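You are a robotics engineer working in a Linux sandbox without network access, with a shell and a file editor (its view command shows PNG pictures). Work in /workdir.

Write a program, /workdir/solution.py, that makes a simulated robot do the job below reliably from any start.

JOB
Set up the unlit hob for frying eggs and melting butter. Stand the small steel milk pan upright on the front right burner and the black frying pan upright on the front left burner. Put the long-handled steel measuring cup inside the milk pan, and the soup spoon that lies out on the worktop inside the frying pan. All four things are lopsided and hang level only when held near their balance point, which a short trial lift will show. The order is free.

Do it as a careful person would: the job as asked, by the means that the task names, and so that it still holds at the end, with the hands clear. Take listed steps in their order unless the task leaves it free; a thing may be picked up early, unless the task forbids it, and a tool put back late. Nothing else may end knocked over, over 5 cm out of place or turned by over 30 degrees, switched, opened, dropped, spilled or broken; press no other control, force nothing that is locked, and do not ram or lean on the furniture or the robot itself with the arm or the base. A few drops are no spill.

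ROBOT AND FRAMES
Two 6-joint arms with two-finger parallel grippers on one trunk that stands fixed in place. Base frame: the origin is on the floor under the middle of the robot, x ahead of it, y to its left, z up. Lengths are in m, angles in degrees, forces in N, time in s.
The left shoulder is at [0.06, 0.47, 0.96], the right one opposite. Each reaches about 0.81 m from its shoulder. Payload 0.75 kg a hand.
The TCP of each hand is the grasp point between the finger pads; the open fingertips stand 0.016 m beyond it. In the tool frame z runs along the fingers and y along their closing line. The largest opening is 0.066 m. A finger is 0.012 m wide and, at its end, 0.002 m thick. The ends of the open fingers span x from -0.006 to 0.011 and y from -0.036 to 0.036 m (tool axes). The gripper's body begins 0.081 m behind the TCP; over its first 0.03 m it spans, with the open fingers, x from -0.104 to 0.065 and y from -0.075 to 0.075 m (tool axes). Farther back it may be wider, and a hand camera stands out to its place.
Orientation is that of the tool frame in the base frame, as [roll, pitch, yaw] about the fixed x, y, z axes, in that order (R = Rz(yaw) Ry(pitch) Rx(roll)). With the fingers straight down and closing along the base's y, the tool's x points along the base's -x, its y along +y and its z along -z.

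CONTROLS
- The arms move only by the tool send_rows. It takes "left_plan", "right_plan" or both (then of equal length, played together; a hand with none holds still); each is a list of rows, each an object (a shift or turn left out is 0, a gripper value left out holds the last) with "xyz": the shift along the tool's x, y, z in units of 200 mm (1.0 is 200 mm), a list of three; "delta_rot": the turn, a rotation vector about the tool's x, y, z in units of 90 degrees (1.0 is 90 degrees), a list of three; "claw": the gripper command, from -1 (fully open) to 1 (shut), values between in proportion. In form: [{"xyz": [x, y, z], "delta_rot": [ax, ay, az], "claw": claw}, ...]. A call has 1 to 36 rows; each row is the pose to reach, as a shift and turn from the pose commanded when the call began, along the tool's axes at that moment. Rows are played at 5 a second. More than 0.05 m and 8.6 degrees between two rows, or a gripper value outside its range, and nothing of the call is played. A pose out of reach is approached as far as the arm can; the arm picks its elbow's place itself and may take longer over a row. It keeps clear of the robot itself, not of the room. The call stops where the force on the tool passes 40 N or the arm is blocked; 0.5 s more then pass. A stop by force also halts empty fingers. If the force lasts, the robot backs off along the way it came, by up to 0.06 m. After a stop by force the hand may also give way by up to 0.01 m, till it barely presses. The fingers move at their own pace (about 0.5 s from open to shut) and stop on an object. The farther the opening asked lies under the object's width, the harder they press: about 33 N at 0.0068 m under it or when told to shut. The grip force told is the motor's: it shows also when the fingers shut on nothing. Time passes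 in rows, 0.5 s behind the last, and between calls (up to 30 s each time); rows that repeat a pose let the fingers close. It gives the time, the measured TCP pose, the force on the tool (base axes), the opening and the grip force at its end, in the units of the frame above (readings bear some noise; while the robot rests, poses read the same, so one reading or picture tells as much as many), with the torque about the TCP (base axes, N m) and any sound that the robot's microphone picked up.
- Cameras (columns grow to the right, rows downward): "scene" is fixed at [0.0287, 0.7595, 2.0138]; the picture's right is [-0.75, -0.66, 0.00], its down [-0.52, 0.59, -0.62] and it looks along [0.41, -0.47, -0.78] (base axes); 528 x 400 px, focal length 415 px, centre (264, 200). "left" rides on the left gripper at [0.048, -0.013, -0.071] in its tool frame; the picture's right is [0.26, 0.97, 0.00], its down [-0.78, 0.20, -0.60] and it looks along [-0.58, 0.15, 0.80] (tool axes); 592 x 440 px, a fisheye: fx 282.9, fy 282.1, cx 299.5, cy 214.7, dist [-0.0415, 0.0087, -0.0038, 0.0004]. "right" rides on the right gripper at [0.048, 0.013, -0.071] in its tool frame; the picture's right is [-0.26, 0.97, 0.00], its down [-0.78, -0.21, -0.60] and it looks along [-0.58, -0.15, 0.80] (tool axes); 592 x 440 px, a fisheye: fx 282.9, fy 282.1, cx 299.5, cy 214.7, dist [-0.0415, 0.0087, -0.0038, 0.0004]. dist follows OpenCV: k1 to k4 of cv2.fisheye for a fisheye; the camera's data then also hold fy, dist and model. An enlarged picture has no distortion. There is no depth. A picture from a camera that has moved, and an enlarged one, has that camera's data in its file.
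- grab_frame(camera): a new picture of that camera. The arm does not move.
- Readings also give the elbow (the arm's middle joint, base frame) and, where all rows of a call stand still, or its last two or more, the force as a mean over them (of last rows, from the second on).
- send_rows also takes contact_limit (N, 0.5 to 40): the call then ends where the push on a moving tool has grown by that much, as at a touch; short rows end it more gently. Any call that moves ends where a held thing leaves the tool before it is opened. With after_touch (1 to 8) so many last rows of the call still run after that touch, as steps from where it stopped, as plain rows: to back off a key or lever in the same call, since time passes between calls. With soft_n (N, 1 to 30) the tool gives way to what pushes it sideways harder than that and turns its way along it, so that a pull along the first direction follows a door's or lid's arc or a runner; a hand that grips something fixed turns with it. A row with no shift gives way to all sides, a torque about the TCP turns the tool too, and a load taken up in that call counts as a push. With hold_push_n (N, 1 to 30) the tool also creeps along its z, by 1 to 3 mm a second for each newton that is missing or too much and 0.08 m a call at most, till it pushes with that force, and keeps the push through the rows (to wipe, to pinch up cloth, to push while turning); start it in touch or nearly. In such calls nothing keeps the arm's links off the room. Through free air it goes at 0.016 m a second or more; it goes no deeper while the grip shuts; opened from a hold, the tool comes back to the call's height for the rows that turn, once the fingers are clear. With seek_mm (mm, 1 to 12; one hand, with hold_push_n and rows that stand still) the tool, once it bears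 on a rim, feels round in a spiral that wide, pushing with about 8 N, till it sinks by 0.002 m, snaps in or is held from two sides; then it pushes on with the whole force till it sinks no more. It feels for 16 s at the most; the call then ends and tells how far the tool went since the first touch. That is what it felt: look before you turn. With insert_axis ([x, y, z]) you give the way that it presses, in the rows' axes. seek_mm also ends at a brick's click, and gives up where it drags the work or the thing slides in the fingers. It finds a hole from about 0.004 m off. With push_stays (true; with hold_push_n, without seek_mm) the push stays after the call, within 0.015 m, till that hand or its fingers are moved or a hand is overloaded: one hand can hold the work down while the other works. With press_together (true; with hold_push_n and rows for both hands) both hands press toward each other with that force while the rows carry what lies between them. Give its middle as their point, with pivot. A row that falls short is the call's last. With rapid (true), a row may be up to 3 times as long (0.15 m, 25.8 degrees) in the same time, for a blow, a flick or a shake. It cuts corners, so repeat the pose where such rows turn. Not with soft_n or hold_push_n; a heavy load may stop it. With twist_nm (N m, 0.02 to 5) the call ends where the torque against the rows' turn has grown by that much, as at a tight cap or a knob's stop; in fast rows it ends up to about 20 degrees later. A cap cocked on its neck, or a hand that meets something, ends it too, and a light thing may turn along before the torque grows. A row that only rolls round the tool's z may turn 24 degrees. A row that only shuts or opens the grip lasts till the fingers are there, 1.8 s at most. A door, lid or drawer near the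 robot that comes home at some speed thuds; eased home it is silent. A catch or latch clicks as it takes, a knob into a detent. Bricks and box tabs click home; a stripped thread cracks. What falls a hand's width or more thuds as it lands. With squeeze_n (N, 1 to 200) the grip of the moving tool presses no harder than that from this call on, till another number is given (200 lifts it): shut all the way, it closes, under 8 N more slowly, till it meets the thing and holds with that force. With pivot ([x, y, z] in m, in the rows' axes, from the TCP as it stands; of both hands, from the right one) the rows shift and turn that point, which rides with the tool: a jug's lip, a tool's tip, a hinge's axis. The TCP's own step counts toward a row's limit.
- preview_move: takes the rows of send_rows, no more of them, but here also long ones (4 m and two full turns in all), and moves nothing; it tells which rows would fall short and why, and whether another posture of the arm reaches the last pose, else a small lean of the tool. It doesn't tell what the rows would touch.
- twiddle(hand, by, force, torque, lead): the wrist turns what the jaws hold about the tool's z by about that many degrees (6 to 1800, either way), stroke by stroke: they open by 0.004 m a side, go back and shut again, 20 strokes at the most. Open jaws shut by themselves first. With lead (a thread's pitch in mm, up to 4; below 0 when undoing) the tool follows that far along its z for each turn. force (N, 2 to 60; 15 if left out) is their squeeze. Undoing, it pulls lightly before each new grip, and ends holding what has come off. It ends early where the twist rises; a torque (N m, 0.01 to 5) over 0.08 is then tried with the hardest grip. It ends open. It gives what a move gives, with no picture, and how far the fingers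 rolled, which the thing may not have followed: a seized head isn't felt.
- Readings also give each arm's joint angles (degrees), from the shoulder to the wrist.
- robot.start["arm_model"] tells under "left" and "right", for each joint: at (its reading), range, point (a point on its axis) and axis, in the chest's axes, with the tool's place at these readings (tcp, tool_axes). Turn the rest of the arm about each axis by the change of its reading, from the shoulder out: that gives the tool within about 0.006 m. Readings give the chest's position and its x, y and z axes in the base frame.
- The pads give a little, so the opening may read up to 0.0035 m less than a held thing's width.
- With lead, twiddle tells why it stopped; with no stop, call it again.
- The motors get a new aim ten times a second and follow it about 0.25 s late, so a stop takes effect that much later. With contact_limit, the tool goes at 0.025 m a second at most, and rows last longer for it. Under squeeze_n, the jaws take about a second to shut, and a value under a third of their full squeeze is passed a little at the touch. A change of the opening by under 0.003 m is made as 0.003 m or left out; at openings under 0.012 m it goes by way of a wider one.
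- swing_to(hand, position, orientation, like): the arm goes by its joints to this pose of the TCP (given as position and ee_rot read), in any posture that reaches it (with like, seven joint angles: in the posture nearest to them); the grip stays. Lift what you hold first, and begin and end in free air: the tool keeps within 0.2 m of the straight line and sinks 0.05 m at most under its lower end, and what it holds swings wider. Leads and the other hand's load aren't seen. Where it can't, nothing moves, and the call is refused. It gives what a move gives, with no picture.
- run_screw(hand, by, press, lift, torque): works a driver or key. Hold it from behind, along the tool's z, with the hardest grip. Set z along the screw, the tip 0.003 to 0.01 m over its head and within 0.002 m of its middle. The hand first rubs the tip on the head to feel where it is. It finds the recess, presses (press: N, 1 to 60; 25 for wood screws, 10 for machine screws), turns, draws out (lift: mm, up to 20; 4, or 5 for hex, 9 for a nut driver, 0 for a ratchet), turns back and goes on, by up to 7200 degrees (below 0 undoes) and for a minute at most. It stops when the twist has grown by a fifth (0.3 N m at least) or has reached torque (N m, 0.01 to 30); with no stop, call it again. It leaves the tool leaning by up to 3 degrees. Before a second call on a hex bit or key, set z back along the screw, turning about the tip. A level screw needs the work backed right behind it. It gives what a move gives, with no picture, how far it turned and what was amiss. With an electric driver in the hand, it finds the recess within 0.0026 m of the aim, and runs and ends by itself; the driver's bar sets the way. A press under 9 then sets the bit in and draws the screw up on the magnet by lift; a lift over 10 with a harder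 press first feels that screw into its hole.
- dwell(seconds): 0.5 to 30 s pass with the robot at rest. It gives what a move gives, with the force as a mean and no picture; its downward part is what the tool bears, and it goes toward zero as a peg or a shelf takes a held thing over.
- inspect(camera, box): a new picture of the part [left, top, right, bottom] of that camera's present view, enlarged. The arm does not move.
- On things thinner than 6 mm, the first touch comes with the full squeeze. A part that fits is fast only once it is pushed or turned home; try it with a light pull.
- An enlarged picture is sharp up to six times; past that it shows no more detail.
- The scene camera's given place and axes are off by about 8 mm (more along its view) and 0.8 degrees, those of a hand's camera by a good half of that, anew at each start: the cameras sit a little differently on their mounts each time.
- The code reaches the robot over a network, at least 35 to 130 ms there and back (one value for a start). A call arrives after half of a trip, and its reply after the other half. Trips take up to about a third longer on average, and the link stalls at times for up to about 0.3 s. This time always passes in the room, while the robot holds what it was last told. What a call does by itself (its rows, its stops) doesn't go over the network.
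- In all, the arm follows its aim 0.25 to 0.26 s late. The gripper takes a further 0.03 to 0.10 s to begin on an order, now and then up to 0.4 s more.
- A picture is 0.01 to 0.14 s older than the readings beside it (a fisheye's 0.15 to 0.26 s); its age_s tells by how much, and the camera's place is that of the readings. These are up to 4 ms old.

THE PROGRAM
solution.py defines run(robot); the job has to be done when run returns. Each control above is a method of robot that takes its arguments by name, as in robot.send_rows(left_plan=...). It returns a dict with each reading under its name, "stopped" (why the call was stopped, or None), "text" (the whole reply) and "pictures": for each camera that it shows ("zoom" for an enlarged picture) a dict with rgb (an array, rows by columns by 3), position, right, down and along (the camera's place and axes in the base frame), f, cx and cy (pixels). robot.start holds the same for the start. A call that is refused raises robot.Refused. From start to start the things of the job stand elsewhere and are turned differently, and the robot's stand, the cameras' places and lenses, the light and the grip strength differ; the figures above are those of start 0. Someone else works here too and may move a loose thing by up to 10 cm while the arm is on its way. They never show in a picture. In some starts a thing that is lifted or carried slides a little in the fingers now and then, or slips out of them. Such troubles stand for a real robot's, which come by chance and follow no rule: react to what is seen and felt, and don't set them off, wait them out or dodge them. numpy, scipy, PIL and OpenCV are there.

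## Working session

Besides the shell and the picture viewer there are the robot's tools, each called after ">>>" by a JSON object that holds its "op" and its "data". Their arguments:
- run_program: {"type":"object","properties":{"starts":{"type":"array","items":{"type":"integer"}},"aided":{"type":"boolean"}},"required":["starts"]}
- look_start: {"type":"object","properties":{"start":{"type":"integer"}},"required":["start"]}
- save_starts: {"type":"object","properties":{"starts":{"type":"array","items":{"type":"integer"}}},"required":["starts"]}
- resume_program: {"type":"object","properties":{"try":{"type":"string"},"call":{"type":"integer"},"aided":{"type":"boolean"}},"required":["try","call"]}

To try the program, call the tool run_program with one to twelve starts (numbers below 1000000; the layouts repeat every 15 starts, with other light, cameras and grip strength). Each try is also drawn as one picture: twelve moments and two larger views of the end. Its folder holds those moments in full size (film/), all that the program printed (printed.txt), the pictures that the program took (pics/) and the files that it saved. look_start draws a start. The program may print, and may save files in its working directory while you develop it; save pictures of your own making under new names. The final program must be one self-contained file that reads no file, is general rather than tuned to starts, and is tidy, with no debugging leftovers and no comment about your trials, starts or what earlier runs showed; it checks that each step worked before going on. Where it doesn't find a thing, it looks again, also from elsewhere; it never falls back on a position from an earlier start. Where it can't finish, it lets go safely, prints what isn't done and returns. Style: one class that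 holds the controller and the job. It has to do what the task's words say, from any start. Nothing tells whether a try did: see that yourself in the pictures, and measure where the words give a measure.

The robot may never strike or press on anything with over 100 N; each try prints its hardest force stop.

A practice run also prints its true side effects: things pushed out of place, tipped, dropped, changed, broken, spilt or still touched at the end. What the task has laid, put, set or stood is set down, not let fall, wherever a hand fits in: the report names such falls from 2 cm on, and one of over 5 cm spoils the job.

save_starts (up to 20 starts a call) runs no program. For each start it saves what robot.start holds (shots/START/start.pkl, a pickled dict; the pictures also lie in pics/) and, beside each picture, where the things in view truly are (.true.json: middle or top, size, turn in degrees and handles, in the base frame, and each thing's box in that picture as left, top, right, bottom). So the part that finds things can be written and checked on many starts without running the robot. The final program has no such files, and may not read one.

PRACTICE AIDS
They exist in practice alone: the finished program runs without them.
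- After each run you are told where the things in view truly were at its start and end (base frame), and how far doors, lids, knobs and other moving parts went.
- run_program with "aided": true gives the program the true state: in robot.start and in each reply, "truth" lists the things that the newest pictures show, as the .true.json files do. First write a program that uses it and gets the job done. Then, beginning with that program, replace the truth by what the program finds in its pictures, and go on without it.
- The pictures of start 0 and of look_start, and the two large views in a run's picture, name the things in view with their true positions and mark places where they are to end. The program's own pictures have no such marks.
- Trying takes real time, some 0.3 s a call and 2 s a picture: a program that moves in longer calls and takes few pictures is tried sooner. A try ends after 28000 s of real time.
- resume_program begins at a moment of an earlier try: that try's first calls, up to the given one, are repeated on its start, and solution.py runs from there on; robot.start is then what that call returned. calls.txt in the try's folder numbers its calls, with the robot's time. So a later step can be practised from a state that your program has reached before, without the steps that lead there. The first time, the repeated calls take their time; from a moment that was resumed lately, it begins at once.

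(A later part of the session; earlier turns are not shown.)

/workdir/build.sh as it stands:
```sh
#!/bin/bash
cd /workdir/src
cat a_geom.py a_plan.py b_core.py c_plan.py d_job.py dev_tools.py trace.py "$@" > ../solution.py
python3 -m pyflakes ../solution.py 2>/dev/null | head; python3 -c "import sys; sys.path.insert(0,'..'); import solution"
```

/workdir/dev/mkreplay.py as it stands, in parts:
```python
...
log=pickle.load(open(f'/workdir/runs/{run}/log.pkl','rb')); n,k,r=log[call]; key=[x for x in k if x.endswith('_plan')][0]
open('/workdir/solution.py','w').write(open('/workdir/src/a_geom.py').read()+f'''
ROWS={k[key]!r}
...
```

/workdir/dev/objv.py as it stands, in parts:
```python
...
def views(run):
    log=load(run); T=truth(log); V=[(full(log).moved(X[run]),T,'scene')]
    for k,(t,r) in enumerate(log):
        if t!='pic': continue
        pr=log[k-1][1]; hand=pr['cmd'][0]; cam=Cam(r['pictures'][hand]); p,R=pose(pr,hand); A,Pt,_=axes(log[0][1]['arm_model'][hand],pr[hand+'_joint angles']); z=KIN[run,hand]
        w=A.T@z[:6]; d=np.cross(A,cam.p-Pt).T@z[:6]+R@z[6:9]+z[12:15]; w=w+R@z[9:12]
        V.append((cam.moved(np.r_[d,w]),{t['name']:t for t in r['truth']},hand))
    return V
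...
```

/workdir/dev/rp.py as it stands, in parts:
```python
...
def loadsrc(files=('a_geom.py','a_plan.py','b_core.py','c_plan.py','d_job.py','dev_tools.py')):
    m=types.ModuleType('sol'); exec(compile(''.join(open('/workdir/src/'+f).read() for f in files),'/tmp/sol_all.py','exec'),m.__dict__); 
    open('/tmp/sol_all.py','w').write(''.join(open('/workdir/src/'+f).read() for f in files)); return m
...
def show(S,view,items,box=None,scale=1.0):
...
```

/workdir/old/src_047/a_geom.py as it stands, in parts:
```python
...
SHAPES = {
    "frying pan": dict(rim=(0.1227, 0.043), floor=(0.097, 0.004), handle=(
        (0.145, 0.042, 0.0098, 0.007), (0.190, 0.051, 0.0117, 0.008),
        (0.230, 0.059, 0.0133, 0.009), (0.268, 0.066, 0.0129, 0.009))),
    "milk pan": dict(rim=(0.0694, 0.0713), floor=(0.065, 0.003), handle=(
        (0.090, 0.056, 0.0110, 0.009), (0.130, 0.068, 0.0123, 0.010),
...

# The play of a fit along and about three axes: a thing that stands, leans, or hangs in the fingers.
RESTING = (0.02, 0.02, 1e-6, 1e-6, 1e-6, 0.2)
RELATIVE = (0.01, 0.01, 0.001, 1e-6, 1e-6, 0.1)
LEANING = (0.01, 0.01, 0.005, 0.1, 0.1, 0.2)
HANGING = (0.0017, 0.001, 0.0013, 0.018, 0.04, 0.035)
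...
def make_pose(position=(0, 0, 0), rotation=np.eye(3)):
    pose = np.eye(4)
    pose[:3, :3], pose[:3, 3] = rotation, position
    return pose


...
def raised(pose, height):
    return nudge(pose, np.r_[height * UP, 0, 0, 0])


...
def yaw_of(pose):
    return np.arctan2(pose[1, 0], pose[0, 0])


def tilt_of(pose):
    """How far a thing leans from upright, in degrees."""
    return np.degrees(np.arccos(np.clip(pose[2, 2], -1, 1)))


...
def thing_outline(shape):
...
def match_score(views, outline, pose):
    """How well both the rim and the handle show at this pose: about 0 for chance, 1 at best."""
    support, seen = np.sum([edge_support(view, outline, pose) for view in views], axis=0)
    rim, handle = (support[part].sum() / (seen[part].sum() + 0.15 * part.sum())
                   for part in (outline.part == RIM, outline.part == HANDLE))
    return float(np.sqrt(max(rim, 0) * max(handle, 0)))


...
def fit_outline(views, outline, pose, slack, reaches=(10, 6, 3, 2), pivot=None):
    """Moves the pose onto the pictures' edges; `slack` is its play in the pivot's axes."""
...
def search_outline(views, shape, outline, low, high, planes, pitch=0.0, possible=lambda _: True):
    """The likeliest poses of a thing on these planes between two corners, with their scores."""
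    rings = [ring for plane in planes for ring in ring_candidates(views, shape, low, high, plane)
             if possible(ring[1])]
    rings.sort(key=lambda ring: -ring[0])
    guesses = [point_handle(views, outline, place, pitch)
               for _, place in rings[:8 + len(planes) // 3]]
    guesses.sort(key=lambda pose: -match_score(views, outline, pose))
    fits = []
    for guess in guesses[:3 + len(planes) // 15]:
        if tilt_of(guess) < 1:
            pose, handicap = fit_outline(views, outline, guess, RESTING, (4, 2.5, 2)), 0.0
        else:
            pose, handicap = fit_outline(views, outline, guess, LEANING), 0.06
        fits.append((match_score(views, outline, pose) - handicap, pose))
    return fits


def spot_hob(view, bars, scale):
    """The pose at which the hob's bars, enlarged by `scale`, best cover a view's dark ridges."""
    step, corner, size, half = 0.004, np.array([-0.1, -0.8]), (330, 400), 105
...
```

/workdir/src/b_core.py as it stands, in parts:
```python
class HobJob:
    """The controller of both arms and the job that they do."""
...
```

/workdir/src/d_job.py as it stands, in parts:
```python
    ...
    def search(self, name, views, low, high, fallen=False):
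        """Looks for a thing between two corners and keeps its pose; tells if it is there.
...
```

```bash
cd /workdir/dev && cat > t65.py <<'E'
"""Upright against rolled fits of the spoon: the best place's score, and the best elsewhere."""
import sys, glob, pickle, numpy as np
from types import SimpleNamespace
from rp import *
S = loadsrc(('a_geom.py','a_plan.py','b_core.py','c_plan.py','d_job.py'))
name = 'soup spoon'; shape = S.SHAPES[name]; o = S.thing_outline(shape)
st = pickle.load(open('/workdir/shots/0/start.pkl', 'rb')); j = S.HobJob(SimpleNamespace(start=st))
def load(v): return SimpleNamespace(**{**vars(v), 'grey': v.grey.astype(np.float32), 'clear': v.clear.astype(np.float32)})
cases = []
for f in sorted(glob.glob('/tmp/sp/*.pkl')): cases += [(f, k) for k in range(len(pickle.load(open(f, 'rb'))))]
for f in sorted(glob.glob('/workdir/runs/0[234]*/fits.pkl')):
    cases += [(f, k) for k, c in enumerate(pickle.load(open(f, 'rb'))) if c['kind'] == 'search' and c['name'] == name and c['views'] and len(c['extra']) > 2]
part, parts = int(sys.argv[1]), int(sys.argv[2])
for f, k in cases[part::parts]:
    c = pickle.load(open(f, 'rb'))[k]
    if 'extra' in c: c.update(tag=f.split('/')[-2] + ' #%d tilt %s' % (c['n'], c['truth']['tilt']), box=c['extra'][:2])
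    vs = [load(v) for v in c['views']]; j.hob = c['hob']; rows = []
    for level in (S.WORKTOP, S.GRATE):
        for s, p in S.search_outline(vs, shape, o, *c['box'], [S.make_pose(level * S.UP)], possible=j.has_footing):
            q = S.fit_outline(vs, o, p, S.LEANING)
            pivot = p @ S.make_pose(0.01 * S.UP)
            w = S.fit_outline(vs, o, p, (0.02, 0.02, 0.001, 0.2, 1e-6, 0.2), (6, 3, 2), pivot)
            rows.append((level, s, S.match_score(vs, o, q), S.match_score(vs, o, w), S.tilt_of(q), S.tilt_of(w), p[:2, 3], w[2, 3] - level))
    top = max([r for r in rows if r[0] == S.WORKTOP] or rows, key=lambda r: max(r[1:4]))
    def best(level): 
        rest = [r[1:4] for r in rows if r[0] == level and np.linalg.norm(r[6] - top[6]) > 0.015]
        return ' '.join('%.2f' % v for v in np.max(rest, axis=0)) if rest else '   -    -    -'
    print('%-30s best %.2f %.2f %.2f tilt %2.0f %2.0f dz %4.1f | worktop %s | grate %s' % (c['tag'], *top[1:6], 1000 * top[7], best(S.WORKTOP), best(S.GRATE)), flush=True)
E
(OMP_NUM_THREADS=1 python3 t65.py 0 2 > /tmp/a0.txt 2>&1 & OMP_NUM_THREADS=1 python3 t65.py 1 2 > /tmp/a1.txt 2>&1; wait); cat /tmp/a0.txt /tmp/a1.txt | sort
```

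```text
020_start52 #118 tilt 0        best 0.60 0.60 0.60 tilt  2  2 dz -0.5 | worktop 0.27 0.28 0.27 | grate 0.25 0.29 0.25
020_start52 #144 tilt 4        best 0.59 0.59 0.58 tilt  1  0 dz -0.2 | worktop 0.23 0.29 0.23 | grate 0.30 0.21 0.23
020_start52 #175 tilt 4        best 0.59 0.60 0.59 tilt  1  1 dz  0.2 | worktop 0.30 0.28 0.30 | grate 0.26 0.29 0.27
020_start52 #201 tilt 17       best 0.40 0.56 0.57 tilt 13 14 dz  0.4 | worktop 0.30 0.27 0.27 | grate 0.27 0.30 0.27
020_start52 #207 tilt 17       best 0.38 0.53 0.53 tilt 14 14 dz  0.6 | worktop 0.28 0.26 0.29 | grate 0.26 0.35 0.26
020_start52 #53 tilt 17        best 0.50 0.62 0.61 tilt 15 14 dz -0.4 | worktop 0.22 0.19 0.21 | grate    -    -    -
020_start52 #93 tilt 2         best 0.58 0.58 0.58 tilt  1  1 dz -0.0 | worktop 0.32 0.34 0.33 | grate 0.30 0.30 0.30
021_start52 #55 tilt 13        best 0.50 0.63 0.63 tilt 15 16 dz -0.3 | worktop 0.24 0.24 0.24 | grate    -    -    -
031_start1089 #101 tilt 0      best 0.74 0.74 0.74 tilt  1  1 dz  0.4 | worktop 0.28 0.35 0.29 | grate    -    -    -
031_start1089 #145 tilt 13     best 0.51 0.60 0.61 tilt 14 12 dz  2.8 | worktop    -    -    - | grate 0.43 0.43 0.42
035_start82 #101 tilt 0        best 0.70 0.73 0.72 tilt  6  6 dz  0.3 | worktop 0.29 0.34 0.29 | grate    -    -    -
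035_start82 #127 tilt 13       best 0.66 0.71 0.71 tilt 17 19 dz  0.1 | worktop 0.33 0.34 0.33 | grate    -    -    -
037_start85 first              best 0.70 0.72 0.73 tilt  3  3 dz  0.9 | worktop 0.31 0.30 0.30 | grate 0.44 0.49 0.40
037_start86 first              best 0.65 0.64 0.64 tilt  0  0 dz -1.2 | worktop 0.28 0.25 0.27 | grate 0.44 0.44 0.45
037_start87 #102               best 0.62 0.62 0.62 tilt  3  4 dz  0.5 | worktop 0.28 0.25 0.29 | grate    -    -    -
037_start87 first              best 0.61 0.61 0.60 tilt  2  3 dz -0.9 | worktop 0.30 0.25 0.31 | grate 0.41 0.42 0.47
037_start88 first              best 0.75 0.75 0.75 tilt  2  2 dz -0.3 | worktop 0.33 0.43 0.36 | grate 0.39 0.38 0.38
037_start89 #92                best 0.64 0.73 0.73 tilt 14 14 dz  1.0 | worktop 0.21 0.24 0.22 | grate    -    -    -
037_start89 first              best 0.70 0.70 0.70 tilt  1  1 dz  0.2 | worktop 0.37 0.25 0.25 | grate 0.40 0.43 0.38
037_start90 first              best 0.63 0.65 0.65 tilt  3  4 dz  0.6 | worktop 0.32 0.28 0.32 | grate 0.37 0.40 0.37
037_start91 first              best 0.74 0.75 0.74 tilt  2  2 dz -0.2 | worktop 0.28 0.25 0.27 | grate 0.47 0.42 0.48
037_start92 first              best 0.77 0.77 0.77 tilt  1  1 dz -0.5 | worktop 0.32 0.11 0.29 | grate 0.40 0.41 0.40
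037_start93 first              best 0.67 0.69 0.68 tilt  1  0 dz -1.7 | worktop 0.32 0.40 0.30 | grate 0.46 0.46 0.48
037_start94 #98                best 0.70 0.71 0.71 tilt  5  4 dz  0.0 | worktop 0.32 0.31 0.22 | grate    -    -    -
037_start94 first              best 0.71 0.72 0.71 tilt  3  3 dz -0.8 | worktop 0.30 0.16 0.26 | grate 0.43 0.61 0.44
037_start95 first              best 0.66 0.66 0.66 tilt  1  1 dz -0.2 | worktop 0.31 0.26 0.26 | grate 0.40 0.41 0.40
037_start96 #84                best 0.28 0.34 0.23 tilt 10  8 dz  0.1 | worktop 0.29 0.24 0.30 | grate    -    -    -
037_start96 first              best 0.63 0.63 0.63 tilt  8  5 dz -0.7 | worktop 0.35 0.32 0.28 | grate 0.37 0.45 0.37
047_start100 first             best 0.60 0.61 0.61 tilt  4  4 dz -0.4 | worktop 0.32 0.39 0.35 | grate 0.41 0.45 0.41
047_start101 #267              best 0.39 0.60 0.60 tilt 16 16 dz -0.0 | worktop 0.26 0.32 0.32 | grate    -    -    -
047_start101 #95               best 0.37 0.52 0.53 tilt 16 17 dz  0.6 | worktop 0.28 0.33 0.33 | grate    -    -    -
047_start101 first             best 0.57 0.56 0.57 tilt  1  1 dz -2.4 | worktop 0.24 0.29 0.28 | grate 0.44 0.53 0.51
047_start102 #107              best 0.70 0.71 0.71 tilt  4  5 dz  0.2 | worktop 0.28 0.29 0.27 | grate    -    -    -
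047_start102 #90               best 0.33 0.33 0.33 tilt  2  1 dz  0.0 | worktop 0.28 0.26 0.30 | grate    -    -    -
047_start102 first             best 0.58 0.58 0.59 tilt  2  1 dz  0.5 | worktop 0.32 0.22 0.27 | grate 0.40 0.54 0.39
047_start103 first             best 0.71 0.71 0.71 tilt  1  0 dz -0.8 | worktop 0.30 0.16 0.24 | grate 0.47 0.46 0.46
047_start104 #52               best 0.70 0.71 0.70 tilt  2  2 dz -0.7 | worktop 0.25 0.28 0.26 | grate    -    -    -
047_start104 first             best 0.66 0.67 0.67 tilt  2  2 dz -0.4 | worktop 0.31 0.10 0.28 | grate 0.40 0.41 0.37
047_start105 first             best 0.64 0.65 0.65 tilt  1  1 dz  0.6 | worktop 0.29 0.39 0.28 | grate 0.44 0.49 0.45
047_start106 #104              best 0.60 0.71 0.71 tilt 14 14 dz  0.2 | worktop 0.22 0.21 0.22 | grate    -    -    -
047_start106 first             best 0.70 0.71 0.71 tilt  2  2 dz -0.0 | worktop 0.21 0.35 0.16 | grate 0.44 0.46 0.46
047_start107 #98               best 0.67 0.73 0.73 tilt 10 10 dz  0.7 | worktop 0.33 0.44 0.35 | grate    -    -    -
047_start107 first             best 0.75 0.75 0.75 tilt  1  1 dz -0.7 | worktop 0.33 0.29 0.29 | grate 0.43 0.48 0.43
047_start108 #91               best 0.69 0.71 0.71 tilt  4  4 dz  0.1 | worktop 0.24 0.29 0.28 | grate    -    -    -
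047_start108 first             best 0.66 0.67 0.66 tilt  1  1 dz -0.9 | worktop 0.32 0.49 0.51 | grate 0.43 0.44 0.42
047_start97 #93                best 0.60 0.69 0.69 tilt 16 17 dz  0.6 | worktop 0.28 0.27 0.26 | grate    -    -    -
047_start97 first              best 0.73 0.72 0.72 tilt  2  2 dz -0.4 | worktop 0.31 0.32 0.31 | grate 0.43 0.45 0.42
047_start98 first              best 0.64 0.69 0.69 tilt  4  4 dz  1.6 | worktop 0.30 0.14 0.25 | grate 0.41 0.36 0.37
047_start99 first              best 0.73 0.73 0.72 tilt  1  1 dz -0.6 | worktop 0.34 0.29 0.31 | grate 0.49 0.55 0.55
```

```bash
cd /workdir && python3 - <<'E'
p='src/a_geom.py'; s=open(p).read()
old='''        fits.append((match_score(views, outline, pose) - handicap, pose))
    return fits
'''
new='''        fits.append((match_score(views, outline, pose) - handicap, pose))
        if not handicap and not shape["floor"]:    # a round bowl may lie rolled to one side
            pose = fit_outline(views, outline, pose, ROLLING, (6, 3, 2), raised(pose, 0.01))
            fits.append((match_score(views, outline, pose) - 0.04, pose))
    return fits
'''
assert s.count(old)==1; s=s.replace(old,new)
old='''# The play of a fit along and about three axes: a thing that stands, leans, or hangs in the fingers.
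RESTING = (0.02, 0.02, 1e-6, 1e-6, 1e-6, 0.2)
RELATIVE = (0.01, 0.01, 0.001, 1e-6, 1e-6, 0.1)
'''
new='''# The play of a fit along and about three axes: a thing that stands, rolls, leans or hangs.
RESTING = (0.02, 0.02, 1e-6, 1e-6, 1e-6, 0.2)
RELATIVE = (0.01, 0.01, 0.001, 1e-6, 1e-6, 0.1)
ROLLING = (0.02, 0.02, 0.001, 0.2, 1e-6, 0.2)
'''
assert s.count(old)==1; s=s.replace(old,new)
open(p,'w').write(s)
E
cd dev && cat > t66.py <<'E'
"""The spoon's search, whole, on recorded views."""
import sys, glob, pickle, time, numpy as np
from types import SimpleNamespace
from rp import *
S = loadsrc(('a_geom.py','a_plan.py','b_core.py','c_plan.py','d_job.py'))
name = 'soup spoon'
st = pickle.load(open('/workdir/shots/0/start.pkl', 'rb')); j = S.HobJob(SimpleNamespace(start=st))
def load(v): return SimpleNamespace(**{**vars(v), 'grey': v.grey.astype(np.float32), 'clear': v.clear.astype(np.float32)})
FITS = []; so = S.search_outline
def spy(*a, **k):
    r = so(*a, **k); FITS.extend(r); return r
S.search_outline = spy
cases = []
for f in sorted(glob.glob('/tmp/sp/*.pkl')): cases += [(f, k) for k in range(len(pickle.load(open(f, 'rb'))))]
for f in sorted(glob.glob('/workdir/runs/0[234]*/fits.pkl')):
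    cases += [(f, k) for k, c in enumerate(pickle.load(open(f, 'rb'))) if c['kind'] == 'search' and c['name'] == name and c['views'] and len(c['extra']) > 2]
for f, k in cases[int(sys.argv[1])::int(sys.argv[2])]:
    c = pickle.load(open(f, 'rb'))[k]
    if 'extra' in c: c.update(tag=f.split('/')[-2] + ' #%d tilt %s' % (c['n'], c['truth']['tilt']), box=c['extra'][:2], fallen=True)
    j.hob, j.things = c['hob'], dict(c['things']); FITS.clear(); t0 = time.process_time()
    ok = j.search(name, [load(v) for v in c['views']], *c['box'], c['fallen'])
    p = j.things[name]; far = [(round(s, 2), np.round(q[:3, 3], 2).tolist()) for s, q in FITS if not ok or np.linalg.norm(q[:3, 3] - p[:3, 3]) > 0.015]
    print('%-28s' % c['tag'], ok, '%.2f' % max([s for s, q in FITS if q is p], default=0), np.round(p[:3, 3], 3).tolist(), 'yaw %.0f tilt %.0f' % (np.degrees(S.yaw_of(p)), S.tilt_of(p)), 'else', max(far, default=None), max([x for x in far if x[1][2] < 0.93], default=None), 'cpu %.1f' % (time.process_time() - t0), flush=True)
E
(OMP_NUM_THREADS=1 python3 t66.py 0 2 > /tmp/a0.txt 2>&1 & OMP_NUM_THREADS=1 python3 t66.py 1 2 > /tmp/a1.txt 2>&1; wait); cat /tmp/a0.txt /tmp/a1.txt | sort
```

```text
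020_start52 #118 tilt 0      True 0.60 [0.5, 0.373, 0.91] yaw -151 tilt 0 else (0.27, [0.63, 0.34, 0.91]) (0.27, [0.63, 0.34, 0.91]) cpu 3.5
020_start52 #144 tilt 4      True 0.59 [0.5, 0.373, 0.91] yaw -151 tilt 0 else (0.3, [0.56, 0.27, 0.96]) (0.23, [0.45, 0.37, 0.91]) cpu 3.8
020_start52 #175 tilt 4      True 0.59 [0.503, 0.372, 0.91] yaw -151 tilt 0 else (0.3, [0.47, 0.33, 0.91]) (0.3, [0.47, 0.33, 0.91]) cpu 3.4
020_start52 #201 tilt 17     True 0.53 [0.505, 0.372, 0.91] yaw -151 tilt 14 else (0.33, [0.44, 0.25, 0.96]) (0.3, [0.66, 0.47, 0.91]) cpu 9.4
020_start52 #207 tilt 17     True 0.49 [0.505, 0.372, 0.911] yaw -151 tilt 14 else (0.38, [0.66, 0.23, 1.0]) (0.28, [0.48, 0.33, 0.91]) cpu 9.0
020_start52 #53 tilt 17      True 0.57 [0.364, 0.588, 0.91] yaw -101 tilt 14 else (0.38, [0.59, 0.29, 0.96]) (0.22, [0.31, 0.45, 0.91]) cpu 2.5
020_start52 #93 tilt 2       True 0.58 [0.499, 0.372, 0.91] yaw -151 tilt 0 else (0.32, [0.45, 0.33, 0.91]) (0.32, [0.45, 0.33, 0.91]) cpu 3.8
021_start52 #55 tilt 13      True 0.59 [0.364, 0.589, 0.91] yaw -103 tilt 16 else (0.39, [0.63, 0.26, 0.96]) (0.24, [0.3, 0.47, 0.91]) cpu 2.4
031_start1089 #101 tilt 0    True 0.74 [0.307, 0.493, 0.91] yaw 102 tilt 0 else (0.28, [0.28, 0.53, 0.91]) (0.28, [0.28, 0.53, 0.91]) cpu 1.5
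031_start1089 #145 tilt 13   True 0.57 [0.587, 0.179, 0.96] yaw 171 tilt 12 else (0.43, [0.58, 0.06, 0.96]) None cpu 2.4
035_start82 #101 tilt 0      True 0.70 [0.366, 0.588, 0.91] yaw -94 tilt 0 else (0.29, [0.24, 0.82, 0.91]) (0.29, [0.24, 0.82, 0.91]) cpu 1.2
035_start82 #127 tilt 13     True 0.67 [0.308, 0.587, 0.91] yaw -82 tilt 19 else (0.48, [0.53, 0.28, 0.96]) (0.33, [0.34, 0.46, 0.91]) cpu 2.0
037_start85 first            True 0.70 [0.341, 0.732, 0.91] yaw -78 tilt 0 else (0.44, [0.59, 0.11, 0.96]) (0.31, [0.43, 0.1, 0.91]) cpu 5.7
037_start86 first            True 0.65 [0.36, 0.505, 0.91] yaw 103 tilt 0 else (0.44, [0.72, 0.2, 0.96]) (0.28, [0.46, 0.1, 0.91]) cpu 5.6
037_start87 #102             True 0.62 [0.383, 0.595, 0.91] yaw 91 tilt 0 else (0.28, [0.39, 0.55, 0.91]) (0.28, [0.39, 0.55, 0.91]) cpu 2.2
037_start87 first            True 0.61 [0.37, 0.605, 0.91] yaw 90 tilt 0 else (0.43, [0.64, 0.07, 0.96]) (0.3, [0.45, 0.09, 0.91]) cpu 5.5
037_start88 first            True 0.75 [0.346, 0.532, 0.91] yaw 106 tilt 0 else (0.39, [0.65, 0.15, 0.96]) (0.33, [0.4, 0.04, 0.91]) cpu 5.5
037_start89 #92              True 0.69 [0.43, 0.614, 0.911] yaw -174 tilt 14 else (0.21, [0.4, 0.58, 0.91]) (0.21, [0.4, 0.58, 0.91]) cpu 1.3
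037_start89 first            True 0.70 [0.439, 0.693, 0.91] yaw 180 tilt 0 else (0.4, [0.62, 0.06, 0.96]) (0.37, [0.41, 0.15, 0.91]) cpu 5.5
037_start90 first            True 0.63 [0.58, 0.697, 0.91] yaw 73 tilt 0 else (0.37, [0.66, 0.26, 0.96]) (0.32, [0.5, 0.15, 0.91]) cpu 5.4
037_start91 first            True 0.74 [0.498, 0.6, 0.91] yaw 180 tilt 0 else (0.47, [0.54, -0.03, 0.96]) (0.28, [0.46, 0.06, 0.91]) cpu 5.7
037_start92 first            True 0.77 [0.37, 0.64, 0.91] yaw 109 tilt 0 else (0.4, [0.6, 0.16, 0.96]) (0.32, [0.45, 0.1, 0.91]) cpu 5.7
037_start93 first            True 0.67 [0.371, 0.573, 0.91] yaw 91 tilt 0 else (0.46, [0.61, -0.05, 0.96]) (0.32, [0.57, 0.24, 0.91]) cpu 5.6
037_start94 #98              True 0.70 [0.297, 0.726, 0.91] yaw -71 tilt 0 else (0.32, [0.26, 0.93, 0.91]) (0.32, [0.26, 0.93, 0.91]) cpu 1.3
037_start94 first            True 0.71 [0.283, 0.79, 0.91] yaw -71 tilt 0 else (0.43, [0.7, 0.1, 0.96]) (0.3, [0.39, 0.1, 0.91]) cpu 5.5
037_start95 first            True 0.66 [0.335, 0.612, 0.91] yaw 90 tilt 0 else (0.4, [0.76, 0.29, 0.96]) (0.31, [0.38, 0.11, 0.91]) cpu 5.5
037_start96 #84              False 0.00 [0.328, 0.769, 0.91] yaw -82 tilt 0 else (0.32, [0.49, 0.16, 0.96]) (0.29, [0.41, 0.84, 0.91]) cpu 7.8
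037_start96 first            True 0.63 [0.328, 0.769, 0.91] yaw -82 tilt 0 else (0.37, [0.64, 0.12, 0.96]) (0.35, [0.45, 0.15, 0.91]) cpu 5.5
047_start100 first           True 0.60 [0.359, 0.739, 0.91] yaw -78 tilt 0 else (0.41, [0.66, 0.22, 0.96]) (0.32, [0.44, 0.85, 0.91]) cpu 5.4
047_start101 #267            True 0.56 [0.434, 0.473, 0.91] yaw 104 tilt 16 else (0.28, [0.44, 0.43, 0.91]) (0.28, [0.44, 0.43, 0.91]) cpu 2.5
047_start101 #95             True 0.49 [0.433, 0.473, 0.911] yaw 104 tilt 17 else (0.38, [0.45, 0.47, 0.89]) (0.38, [0.45, 0.47, 0.89]) cpu 7.9
047_start101 first           True 0.57 [0.356, 0.502, 0.91] yaw 104 tilt 0 else (0.47, [0.73, 0.0, 0.96]) (0.24, [0.44, 0.09, 0.91]) cpu 5.4
047_start102 #107            True 0.70 [0.398, 0.708, 0.91] yaw 90 tilt 0 else (0.28, [0.31, 0.48, 0.91]) (0.28, [0.31, 0.48, 0.91]) cpu 1.3
047_start102 #90             False 0.00 [0.375, 0.624, 0.91] yaw 90 tilt 0 else (0.33, [0.24, 0.57, 0.91]) (0.33, [0.24, 0.57, 0.91]) cpu 8.2
047_start102 first           True 0.58 [0.375, 0.624, 0.91] yaw 90 tilt 0 else (0.4, [0.63, 0.11, 0.96]) (0.32, [0.44, 0.11, 0.91]) cpu 5.6
047_start103 first           True 0.71 [0.336, 0.546, 0.91] yaw 106 tilt 0 else (0.47, [0.68, -0.04, 0.96]) (0.3, [0.41, 0.05, 0.91]) cpu 5.7
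047_start104 #52             True 0.70 [0.455, 0.705, 0.91] yaw 180 tilt 0 else (0.41, [0.57, 0.31, 0.96]) (0.25, [0.52, 0.6, 0.91]) cpu 2.6
047_start104 first           True 0.66 [0.456, 0.705, 0.91] yaw 179 tilt 0 else (0.4, [0.78, 0.17, 0.96]) (0.31, [0.42, 0.15, 0.91]) cpu 5.5
047_start105 first           True 0.64 [0.576, 0.685, 0.91] yaw 74 tilt 0 else (0.44, [0.64, 0.19, 0.96]) (0.29, [0.86, 0.47, 0.91]) cpu 5.6
047_start106 #104            True 0.67 [0.464, 0.567, 0.91] yaw 180 tilt 14 else (0.22, [0.35, 0.59, 0.91]) (0.22, [0.35, 0.59, 0.91]) cpu 1.3
047_start106 first           True 0.70 [0.475, 0.595, 0.91] yaw 180 tilt 0 else (0.44, [0.74, -0.05, 0.96]) (0.21, [0.43, 0.05, 0.91]) cpu 5.8
047_start107 #98             True 0.69 [0.435, 0.65, 0.911] yaw 108 tilt 10 else (0.33, [0.41, 0.69, 0.91]) (0.33, [0.41, 0.69, 0.91]) cpu 1.3
047_start107 first           True 0.75 [0.373, 0.636, 0.91] yaw 108 tilt 0 else (0.43, [0.76, -0.01, 0.96]) (0.33, [0.44, 0.1, 0.91]) cpu 5.7
047_start108 #91             True 0.69 [0.373, 0.5, 0.91] yaw 89 tilt 0 else (0.24, [0.35, 0.6, 0.91]) (0.24, [0.35, 0.6, 0.91]) cpu 2.5
047_start108 first           True 0.66 [0.395, 0.582, 0.91] yaw 89 tilt 0 else (0.47, [0.77, 0.95, 0.91]) (0.47, [0.77, 0.95, 0.91]) cpu 5.6
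047_start97 #93              True 0.65 [0.392, 0.615, 0.911] yaw -79 tilt 17 else (0.28, [0.42, 0.57, 0.91]) (0.28, [0.42, 0.57, 0.91]) cpu 1.3
047_start97 first            True 0.73 [0.359, 0.676, 0.91] yaw -95 tilt 0 else (0.43, [0.77, -0.02, 0.96]) (0.31, [0.32, 0.59, 0.91]) cpu 5.6
047_start98 first            True 0.65 [0.432, 0.59, 0.912] yaw 179 tilt 4 else (0.41, [0.68, 0.22, 0.96]) (0.3, [0.39, 0.04, 0.91]) cpu 5.6
047_start99 first            True 0.73 [0.309, 0.549, 0.91] yaw 102 tilt 0 else (0.51, [0.49, 0.02, 0.95]) (0.34, [0.67, 0.3, 0.91]) cpu 5.6
```

```bash
cd /workdir/dev && cat > t67.py <<'E'
import sys, glob, pickle, numpy as np, cv2
from types import SimpleNamespace
from rp import *
S = loadsrc(('a_geom.py','a_plan.py','b_core.py','c_plan.py','d_job.py'))
name = 'soup spoon'; shape = S.SHAPES[name]; o = S.thing_outline(shape)
st = pickle.load(open('/workdir/shots/0/start.pkl', 'rb')); j = S.HobJob(SimpleNamespace(start=st))
def load(v): return SimpleNamespace(**{**vars(v), 'grey': v.grey.astype(np.float32), 'clear': v.clear.astype(np.float32)})
V = [((0.02, 0.02, 0.001, 0.2, 1e-6, 0.2), (6, 3, 2)), ((0.002, 0.002, 0.001, 0.2, 1e-6, 0.03), (6, 3, 2)), ((0.002, 0.002, 0.001, 0.2, 1e-6, 0.03), (4, 2.5, 2)), ((0.02, 0.02, 0.001, 0.2, 1e-6, 0.2), (4, 2.5, 2))]
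cs = [pickle.load(open(f'/tmp/sp/047_start{s}.pkl', 'rb'))[k] for s, k in ((108, 0), (99, 0), (101, 0), (101, 1), (101, 2), (106, 1), (97, 1))]
cs += [dict(c, tag='020 #%d' % c['n'], box=c['extra'][:2]) for c in pickle.load(open('/workdir/runs/020_start52/fits.pkl', 'rb')) if c['kind'] == 'search' and c['name'] == name and c['n'] in (53, 201, 207)]
for c in cs:
    vs = [load(v) for v in c['views']]; j.hob = c['hob']; print(c['tag'])
    for level in (S.WORKTOP, S.GRATE):
        for s, p in S.search_outline(vs, shape, o, *c['box'], [S.make_pose(level * S.UP)], possible=j.has_footing)[::2]:
            W = [S.fit_outline(vs, o, p, sl, re, S.raised(p, 0.01)) for sl, re in V]; sc = [S.match_score(vs, o, w) for w in W]
            if max(sc) > 0.42: print('   %.2f' % s, np.round(p[:3, 3], 3), ' | '.join('%.2f tilt %2.0f by %4.1f' % (x, S.tilt_of(w), 1000 * np.linalg.norm(w[:3, 3] - p[:3, 3])) for x, w in zip(sc, W)))
            if '108' in c['tag'] and level == S.WORKTOP and p[0, 3] > 0.7:
                cv2.imwrite('/workdir/pics/t67.png', np.vstack([np.hstack([cv2.resize(show(S, v, [(o, W[0], (0, 255, 0))]), (528, 400)) for v in vs[k:k + 3]]) for k in (0, 3)]))
E
python3 t67.py
```

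```text
047_start108 first
   0.66 [0.395 0.582 0.91 ] 0.66 tilt  1 by  1.1 | 0.66 tilt  1 by  1.1 | 0.66 tilt  1 by  1.1 | 0.66 tilt  1 by  1.1
   0.32 [0.769 0.938 0.91 ] 0.51 tilt 17 by 13.5 | 0.42 tilt 17 by  8.2 | 0.31 tilt  2 by  4.5 | 0.34 tilt  3 by 11.2
   0.42 [ 0.625 -0.052  0.957] 0.42 tilt  1 by  0.5 | 0.42 tilt  1 by  0.4 | 0.42 tilt  1 by  0.3 | 0.43 tilt  1 by  0.6
   0.43 [0.745 0.139 0.957] 0.42 tilt  9 by  5.2 | 0.42 tilt  9 by  4.1 | 0.42 tilt  9 by  4.1 | 0.42 tilt  9 by  5.2
047_start99 first
   0.73 [0.309 0.549 0.91 ] 0.72 tilt  1 by  0.6 | 0.72 tilt  1 by  0.6 | 0.72 tilt  1 by  0.6 | 0.72 tilt  1 by  0.6
   0.49 [0.482 0.024 0.957] 0.55 tilt  6 by  7.4 | 0.53 tilt  4 by  4.6 | 0.52 tilt  3 by  4.4 | 0.53 tilt  5 by  6.4
047_start101 first
   0.57 [0.356 0.502 0.91 ] 0.57 tilt  1 by  2.5 | 0.57 tilt  1 by  2.5 | 0.57 tilt  1 by  2.4 | 0.57 tilt  1 by  2.4
   0.44 [ 0.732 -0.005  0.957] 0.51 tilt  9 by  7.0 | 0.50 tilt  9 by  5.7 | 0.50 tilt  9 by  5.7 | 0.50 tilt  9 by  7.1
   0.42 [0.506 0.192 0.957] 0.45 tilt  4 by  3.3 | 0.46 tilt  4 by  3.0 | 0.46 tilt  4 by  3.0 | 0.46 tilt  4 by  3.2
   0.43 [0.505 0.076 0.957] 0.50 tilt 11 by  4.3 | 0.50 tilt 10 by  4.2 | 0.49 tilt  9 by  3.5 | 0.49 tilt  9 by  3.6
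047_start101 #95
   0.37 [0.433 0.471 0.91 ] 0.53 tilt 17 by  1.6 | 0.54 tilt 17 by  1.6 | 0.48 tilt 13 by  1.7 | 0.48 tilt 13 by  1.7
047_start101 #267
   0.39 [0.439 0.474 0.91 ] 0.60 tilt 16 by  5.8 | 0.60 tilt 16 by  5.7 | 0.60 tilt 16 by  5.7 | 0.60 tilt 16 by  5.8
047_start106 #104
   0.60 [0.463 0.573 0.91 ] 0.71 tilt 14 by  5.7 | 0.71 tilt 14 by  5.6 | 0.71 tilt 14 by  5.6 | 0.71 tilt 15 by  5.7
047_start97 #93
   0.60 [0.387 0.614 0.91 ] 0.69 tilt 17 by  5.6 | 0.69 tilt 17 by  5.4 | 0.69 tilt 17 by  5.4 | 0.69 tilt 17 by  5.6
020 #53
   0.50 [0.369 0.586 0.91 ] 0.61 tilt 14 by  5.4 | 0.61 tilt 14 by  5.3 | 0.61 tilt 14 by  5.3 | 0.61 tilt 14 by  5.4
020 #201
   0.40 [0.506 0.371 0.91 ] 0.57 tilt 14 by  1.5 | 0.57 tilt 14 by  1.5 | 0.57 tilt 14 by  1.5 | 0.57 tilt 14 by  1.5
020 #207
   0.38 [0.506 0.373 0.91 ] 0.53 tilt 14 by  1.7 | 0.53 tilt 14 by  1.6 | 0.53 tilt 14 by  1.6 | 0.53 tilt 14 by  1.6
```

View /workdir/pics/t67.png

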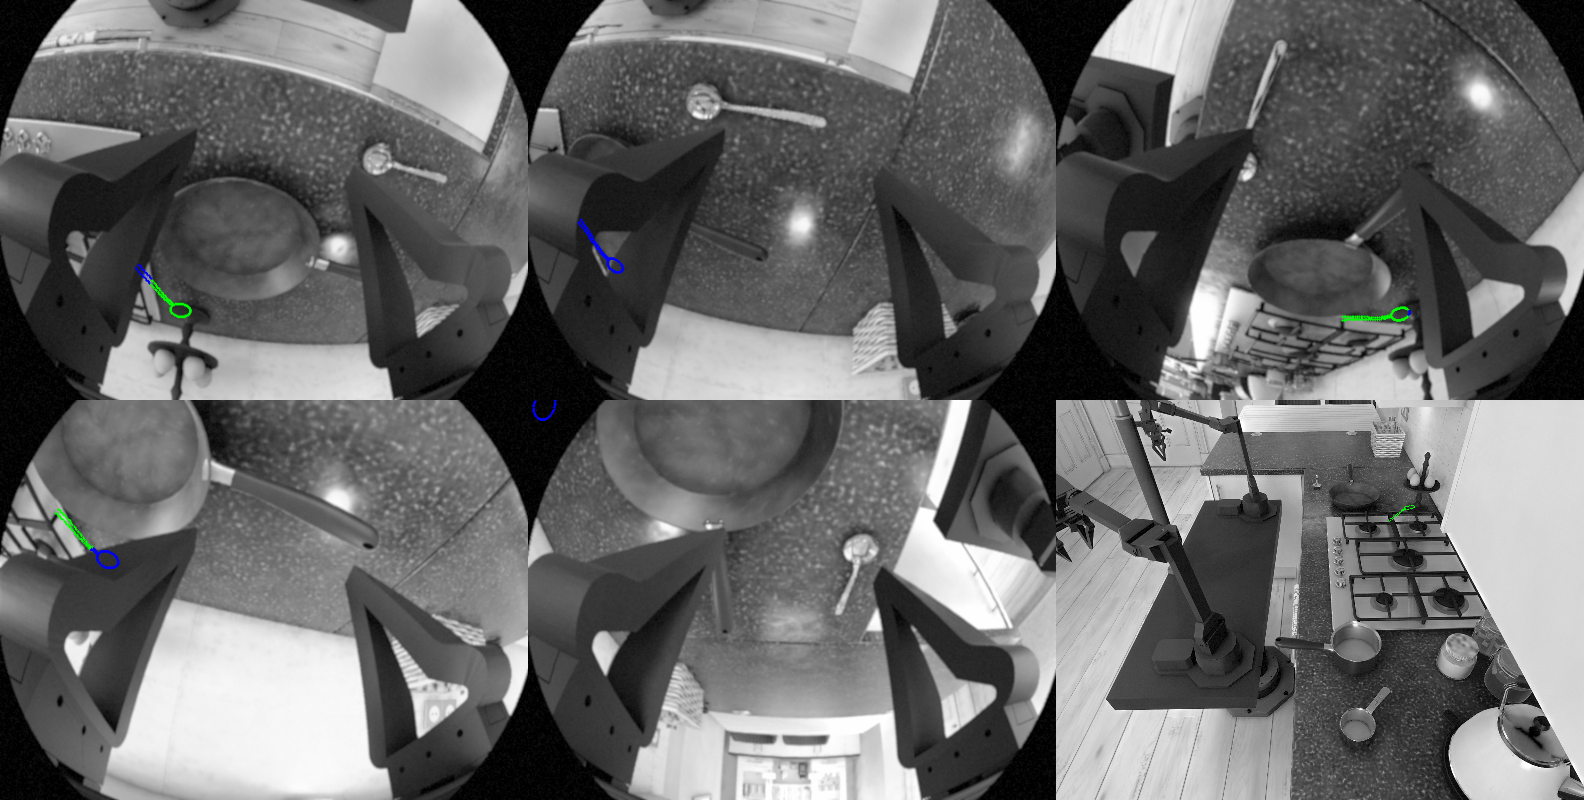

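```bash
cd /workdir && sed -i 's/^ROLLING = .*/ROLLING = (0.002, 0.002, 0.001, 0.2, 1e-6, 0.03)/' src/a_geom.py && ls shots | head -30 | tr '\n' ' ' && ls shots/0 shots/0/pics && python3 - <<'E'
import json,glob
f=sorted(glob.glob('/workdir/shots/0/**/*scene*.true.json',recursive=True))[0]
for t in json.load(open(f)): print(t)
E
grep -l "plan(" dev/t*.py
```

```text
0 1 10 1000 1001 1002 1003 1004 1005 1006 1007 1008 1009 1010 1011 1012 1013 1014 1015 1016 1017 1018 1019 1020 1021 1022 1023 1024 1025 1026 shots/0:
pics
start.pkl

shots/0/pics:
000_left.json
000_left.png
000_left.true.json
000_right.json
000_right.png
000_right.true.json
000_scene.json
000_scene.png
000_scene.true.json
time_s
things
dev/t13.py
dev/t15.py
dev/t4.py
```

```bash
cd /workdir && cat dev/t15.py; python3 - <<'E'
import json,glob
for t in json.load(open('/workdir/shots/0/pics/000_scene.true.json'))['things']: print(t)
E
```

```text
from t4 import *
from multiprocessing import Pool
def moved(s,n,k):
    rng=np.random.default_rng(s*1000+k*10+len(n)); job=mkjob(s)
    if n not in job.things: return None
    if n in S.HOLDER:
        h=S.HOLDER[n]; job.things[h]=job.plan(h).goal
    p0=job.things[n]
    for _ in range(200):
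        a=rng.uniform(0,2*np.pi); d=rng.uniform(.04,.10); p=S.nudge(p0,np.r_[d*np.cos(a),d*np.sin(a),0,0,0,rng.uniform(-.3,.3)])
        pts=S.apply(p,S.thing_points(S.SHAPES[n])); mid=S.apply(p,(S.BALANCE[n],0,0))
        if job.clearance(pts,[n])>.008 and min(mid[0],p[0,3])>job.hob[0,3]+S.COUNTER_FRONT+.03: break
    else: return None
    job.things[n]=p; return job
def one(a):
    s,n,k=a; job=moved(*a)
    if job is None: return None
    p=job.things[n]; r=job.plan(n); why=None
    why=None if r is None else round(float(r.cost),2)
    return s,n,r is not None,k,np.round(S.apply(np.linalg.inv(job.hob),p[:3,3])[:2],2).tolist(),round(np.degrees(S.yaw_of(p))),round(float(np.hypot(*(p[:2,3]-S.SHOULDER[S.HAND[n]][:2]))),2),why
if __name__=='__main__':
    R=[r for r in Pool(2).map(one,[(s,n,k) for s in range(15) for n in S.SHAPES for k in range(6)]) if r]
    for n in S.SHAPES:
        print(n,sum(r[2] for r in R if r[1]==n),sum(r[1]==n for r in R))
        for r in R:
            if r[1]==n and (not r[2] or r[-1]>3): print('  ',(r[0],)+r[3:])
{'name': 'milk pan', 'centre': [0.443, -0.463, 0.959], 'size': [0.288, 0.145, 0.098], 'yaw': -172.0, 'tilt': 0, 'foot_top_z': [0.91, 1.008], 'handles': [[0.36, -0.479, 0.986]], 'box': [354, 98, 432, 135]}
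{'name': 'front right burner', 'top': [0.635, -0.21, 0.957], 'size': [0.16, 0.16], 'yaw': -90.0}
{'name': 'frying pan', 'centre': [0.584, 0.501, 0.948], 'size': [0.401, 0.246, 0.076], 'yaw': 178.0, 'tilt': 0, 'foot_top_z': [0.91, 0.986], 'handles': [[0.443, 0.506, 0.966]], 'box': [114, 225, 226, 321]}
{'name': 'front left burner', 'top': [0.635, 0.24, 0.957], 'size': [0.16, 0.16], 'yaw': -90.0}
{'name': 'measuring cup', 'centre': [0.433, -0.644, 0.936], 'size': [0.165, 0.078, 0.052], 'yaw': 177.0, 'tilt': 0, 'foot_top_z': [0.91, 0.962], 'handles': [[0.384, -0.642, 0.96]], 'box': [395, 88, 435, 110]}
{'name': 'soup spoon', 'centre': [0.598, 0.754, 0.919], 'size': [0.177, 0.045, 0.018], 'yaw': -107.0, 'tilt': 0, 'foot_top_z': [0.91, 0.928], 'handles': [[0.605, 0.778, 0.919]], 'box': [68, 323, 134, 367]}
{'name': 'back left burner knob', 'centre': [0.498, 0.081, 0.93], 'handles': [[0.498, 0.081, 0.933]], 'moves': 'turns', 'axis': [0.0, 0.0, 1.0], 'pivot': [0.498, 0.081, 0.919], 'now': 0.0, 'shut_open': [0.0, 180.0], 'box': [284, 201, 296, 213]}
{'name': 'front left burner knob', 'centre': [0.498, 0.147, 0.93], 'handles': [[0.498, 0.147, 0.933]], 'moves': 'turns', 'axis': [0.0, 0.0, 1.0], 'pivot': [0.498, 0.147, 0.919], 'now': 0.0, 'shut_open': [0.0, 180.0], 'box': [271, 213, 283, 226]}
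{'name': 'middle burner knob', 'centre': [0.498, 0.015, 0.93], 'handles': [[0.498, 0.015, 0.933]], 'moves': 'turns', 'axis': [0.0, 0.0, 1.0], 'pivot': [0.498, 0.015, 0.919], 'now': 0.0, 'shut_open': [0.0, 180.0], 'box': [296, 189, 308, 201]}
{'name': 'oven function knob', 'centre': [0.366, 0.085, 0.812], 'handles': [[0.363, 0.085, 0.812]], 'moves': 'turns', 'axis': [1.0, 0.0, 0.0], 'pivot': [0.378, 0.085, 0.812], 'now': -0.0, 'shut_open': [0.0, 180.0], 'box': [315, 245, 323, 254]}
{'name': 'back right burner knob', 'centre': [0.498, -0.051, 0.93], 'handles': [[0.498, -0.051, 0.933]], 'moves': 'turns', 'axis': [0.0, 0.0, 1.0], 'pivot': [0.498, -0.051, 0.919], 'now': 0.0, 'shut_open': [0.0, 180.0], 'box': [308, 178, 320, 189]}
{'name': 'front right burner knob', 'centre': [0.498, -0.117, 0.93], 'handles': [[0.498, -0.117, 0.933]], 'moves': 'turns', 'axis': [0.0, 0.0, 1.0], 'pivot': [0.498, -0.117, 0.919], 'now': 0.0, 'shut_open': [0.0, 180.0], 'box': [319, 167, 331, 178]}
{'name': 'oven temperature knob', 'centre': [0.366, -0.105, 0.812], 'handles': [[0.363, -0.105, 0.812]], 'moves': 'turns', 'axis': [1.0, 0.0, 0.0], 'pivot': [0.378, -0.105, 0.812], 'now': 0.0, 'shut_open': [0.0, 290.0]}
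{'name': 'front left burner cap', 'centre': [0.635, 0.24, 0.938], 'size': [0.074, 0.074, 0.008], 'yaw': -90.0, 'tilt': 0, 'foot_top_z': [0.934, 0.942], 'box': [214, 204, 238, 223]}
```

```bash
cd /workdir/dev && cat t4.py | head -30; sed -e 's/for k in range(6)/for k in range(20)/' -e 's/r\[-1\]>3/r[-1]>8/' t15.py > t68.py && time OMP_NUM_THREADS=1 timeout 560 python3 t68.py
```

```text
from rp import *
import json,glob
S=loadsrc()
def truth(s):
    T={}
    for f in glob.glob(f'/workdir/shots/{s}/**/*.true.json',recursive=True):
        j=json.load(open(f)); j=j if isinstance(j,list) else j.get('things',j)
        for t in j: T[t['name']]=t
    return T
def mkjob(s):
    st=pickle.load(open(f'/workdir/shots/{s}/start.pkl','rb'))
    class R: start=st
    job=S.HobJob(R); T=truth(s); b=T['front left burner']['top']
    job.hob=S.make_pose((b[0],b[1]-.225,.91))
    for n in S.SHAPES:
        if n in T: job.things[n]=S.truth_pose(T[n])
    return job
if __name__=='__main__':
  for s in range(15):
    job=mkjob(s)
    for n in ('frying pan','soup spoon','milk pan','measuring cup'):
        if n not in job.things: print(s,n,'hidden'); continue
        t0=time.time(); p=job.plan(n)
        if p is None: print(s,n,'NO PLAN'); continue
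        g=p.grasp; c=g.contact
        print(s,n[:6],'r %.3f az %4.0f tilt %2.0f'%(np.hypot(*c[:2]),np.degrees(np.arctan2(c[1],c[0])),180-S.tilt_of(g.pose)),'yaw %4.0f>%4.0f spin %4.0f'%(np.degrees(S.yaw_of(job.things[n])),np.degrees(S.yaw_of(p.goal)),np.degrees(p.spin)),'cost %.2f'%p.cost,'%.1fs'%(time.time()-t0))
        job.things[n]=p.goal
real	9m20.010s
user	0m0.337s
sys	0m0.055s
```

```bash
cd /workdir/dev; ps -eo pid,etime,pcpu,args | grep -E 'python3? ' | grep -v grep; md5sum ../solution.py; diff -r ../src ../old/src_047
```

```text
f42fab3c6277a789e68d0b35ae7bcf58  ../solution.py
diff -r ../src/a_geom.py ../old/src_047/a_geom.py
68c68
< # The play of a fit along and about three axes: a thing that stands, rolls, leans or hangs.
---
> # The play of a fit along and about three axes: a thing that stands, leans, or hangs in the fingers.
71d70
< ROLLING = (0.002, 0.002, 0.001, 0.2, 1e-6, 0.03)
464,466d462
<         if not handicap and not shape["floor"]:    # a round bowl may lie rolled to one side
<             pose = fit_outline(views, outline, pose, ROLLING, (6, 3, 2), raised(pose, 0.01))
<             fits.append((match_score(views, outline, pose) - 0.04, pose))
```

```bash
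cd /workdir/dev && cat > t68.py <<'E'
from t15 import *
if __name__=='__main__':
    with Pool(2) as pool:
        for r in pool.imap_unordered(one,[(s,n,k) for k in range(12) for s in range(15) for n in S.SHAPES]):
            if r: print(*r,flush=True)
E
OMP_NUM_THREADS=1 OPENBLAS_NUM_THREADS=1 python3 t68.py > /tmp/t68.txt 2>&1; wc -l /tmp/t68.txt
```

```text
720 /tmp/t68.txt
```

```bash
cd /workdir/dev && for n in "frying pan" "milk pan" "measuring cup" "soup spoon"; do echo "$n: $(grep -c "$n True" /tmp/t68.txt) of $(grep -c "$n" /tmp/t68.txt)"; done; grep False /tmp/t68.txt | sort -n; echo; awk '$NF!="None" && $NF>7' /tmp/t68.txt | sort -n
```

```text
frying pan: 180 of 180
milk pan: 180 of 180
measuring cup: 180 of 180
soup spoon: 178 of 180
0 soup spoon False 0 [-0.01, 0.66] 84 0.61 None
0 soup spoon False 10 [0.01, 0.65] 80 0.61 None

0 frying pan True 3 [0.1, 0.51] -167 0.68 7.9
0 frying pan True 9 [0.12, 0.51] -179 0.7 10.75
```

```bash
cd /workdir && ./build.sh && md5sum solution.py
```

```text
68c94821c548cfbad2f33a5e22c36273  solution.py
```

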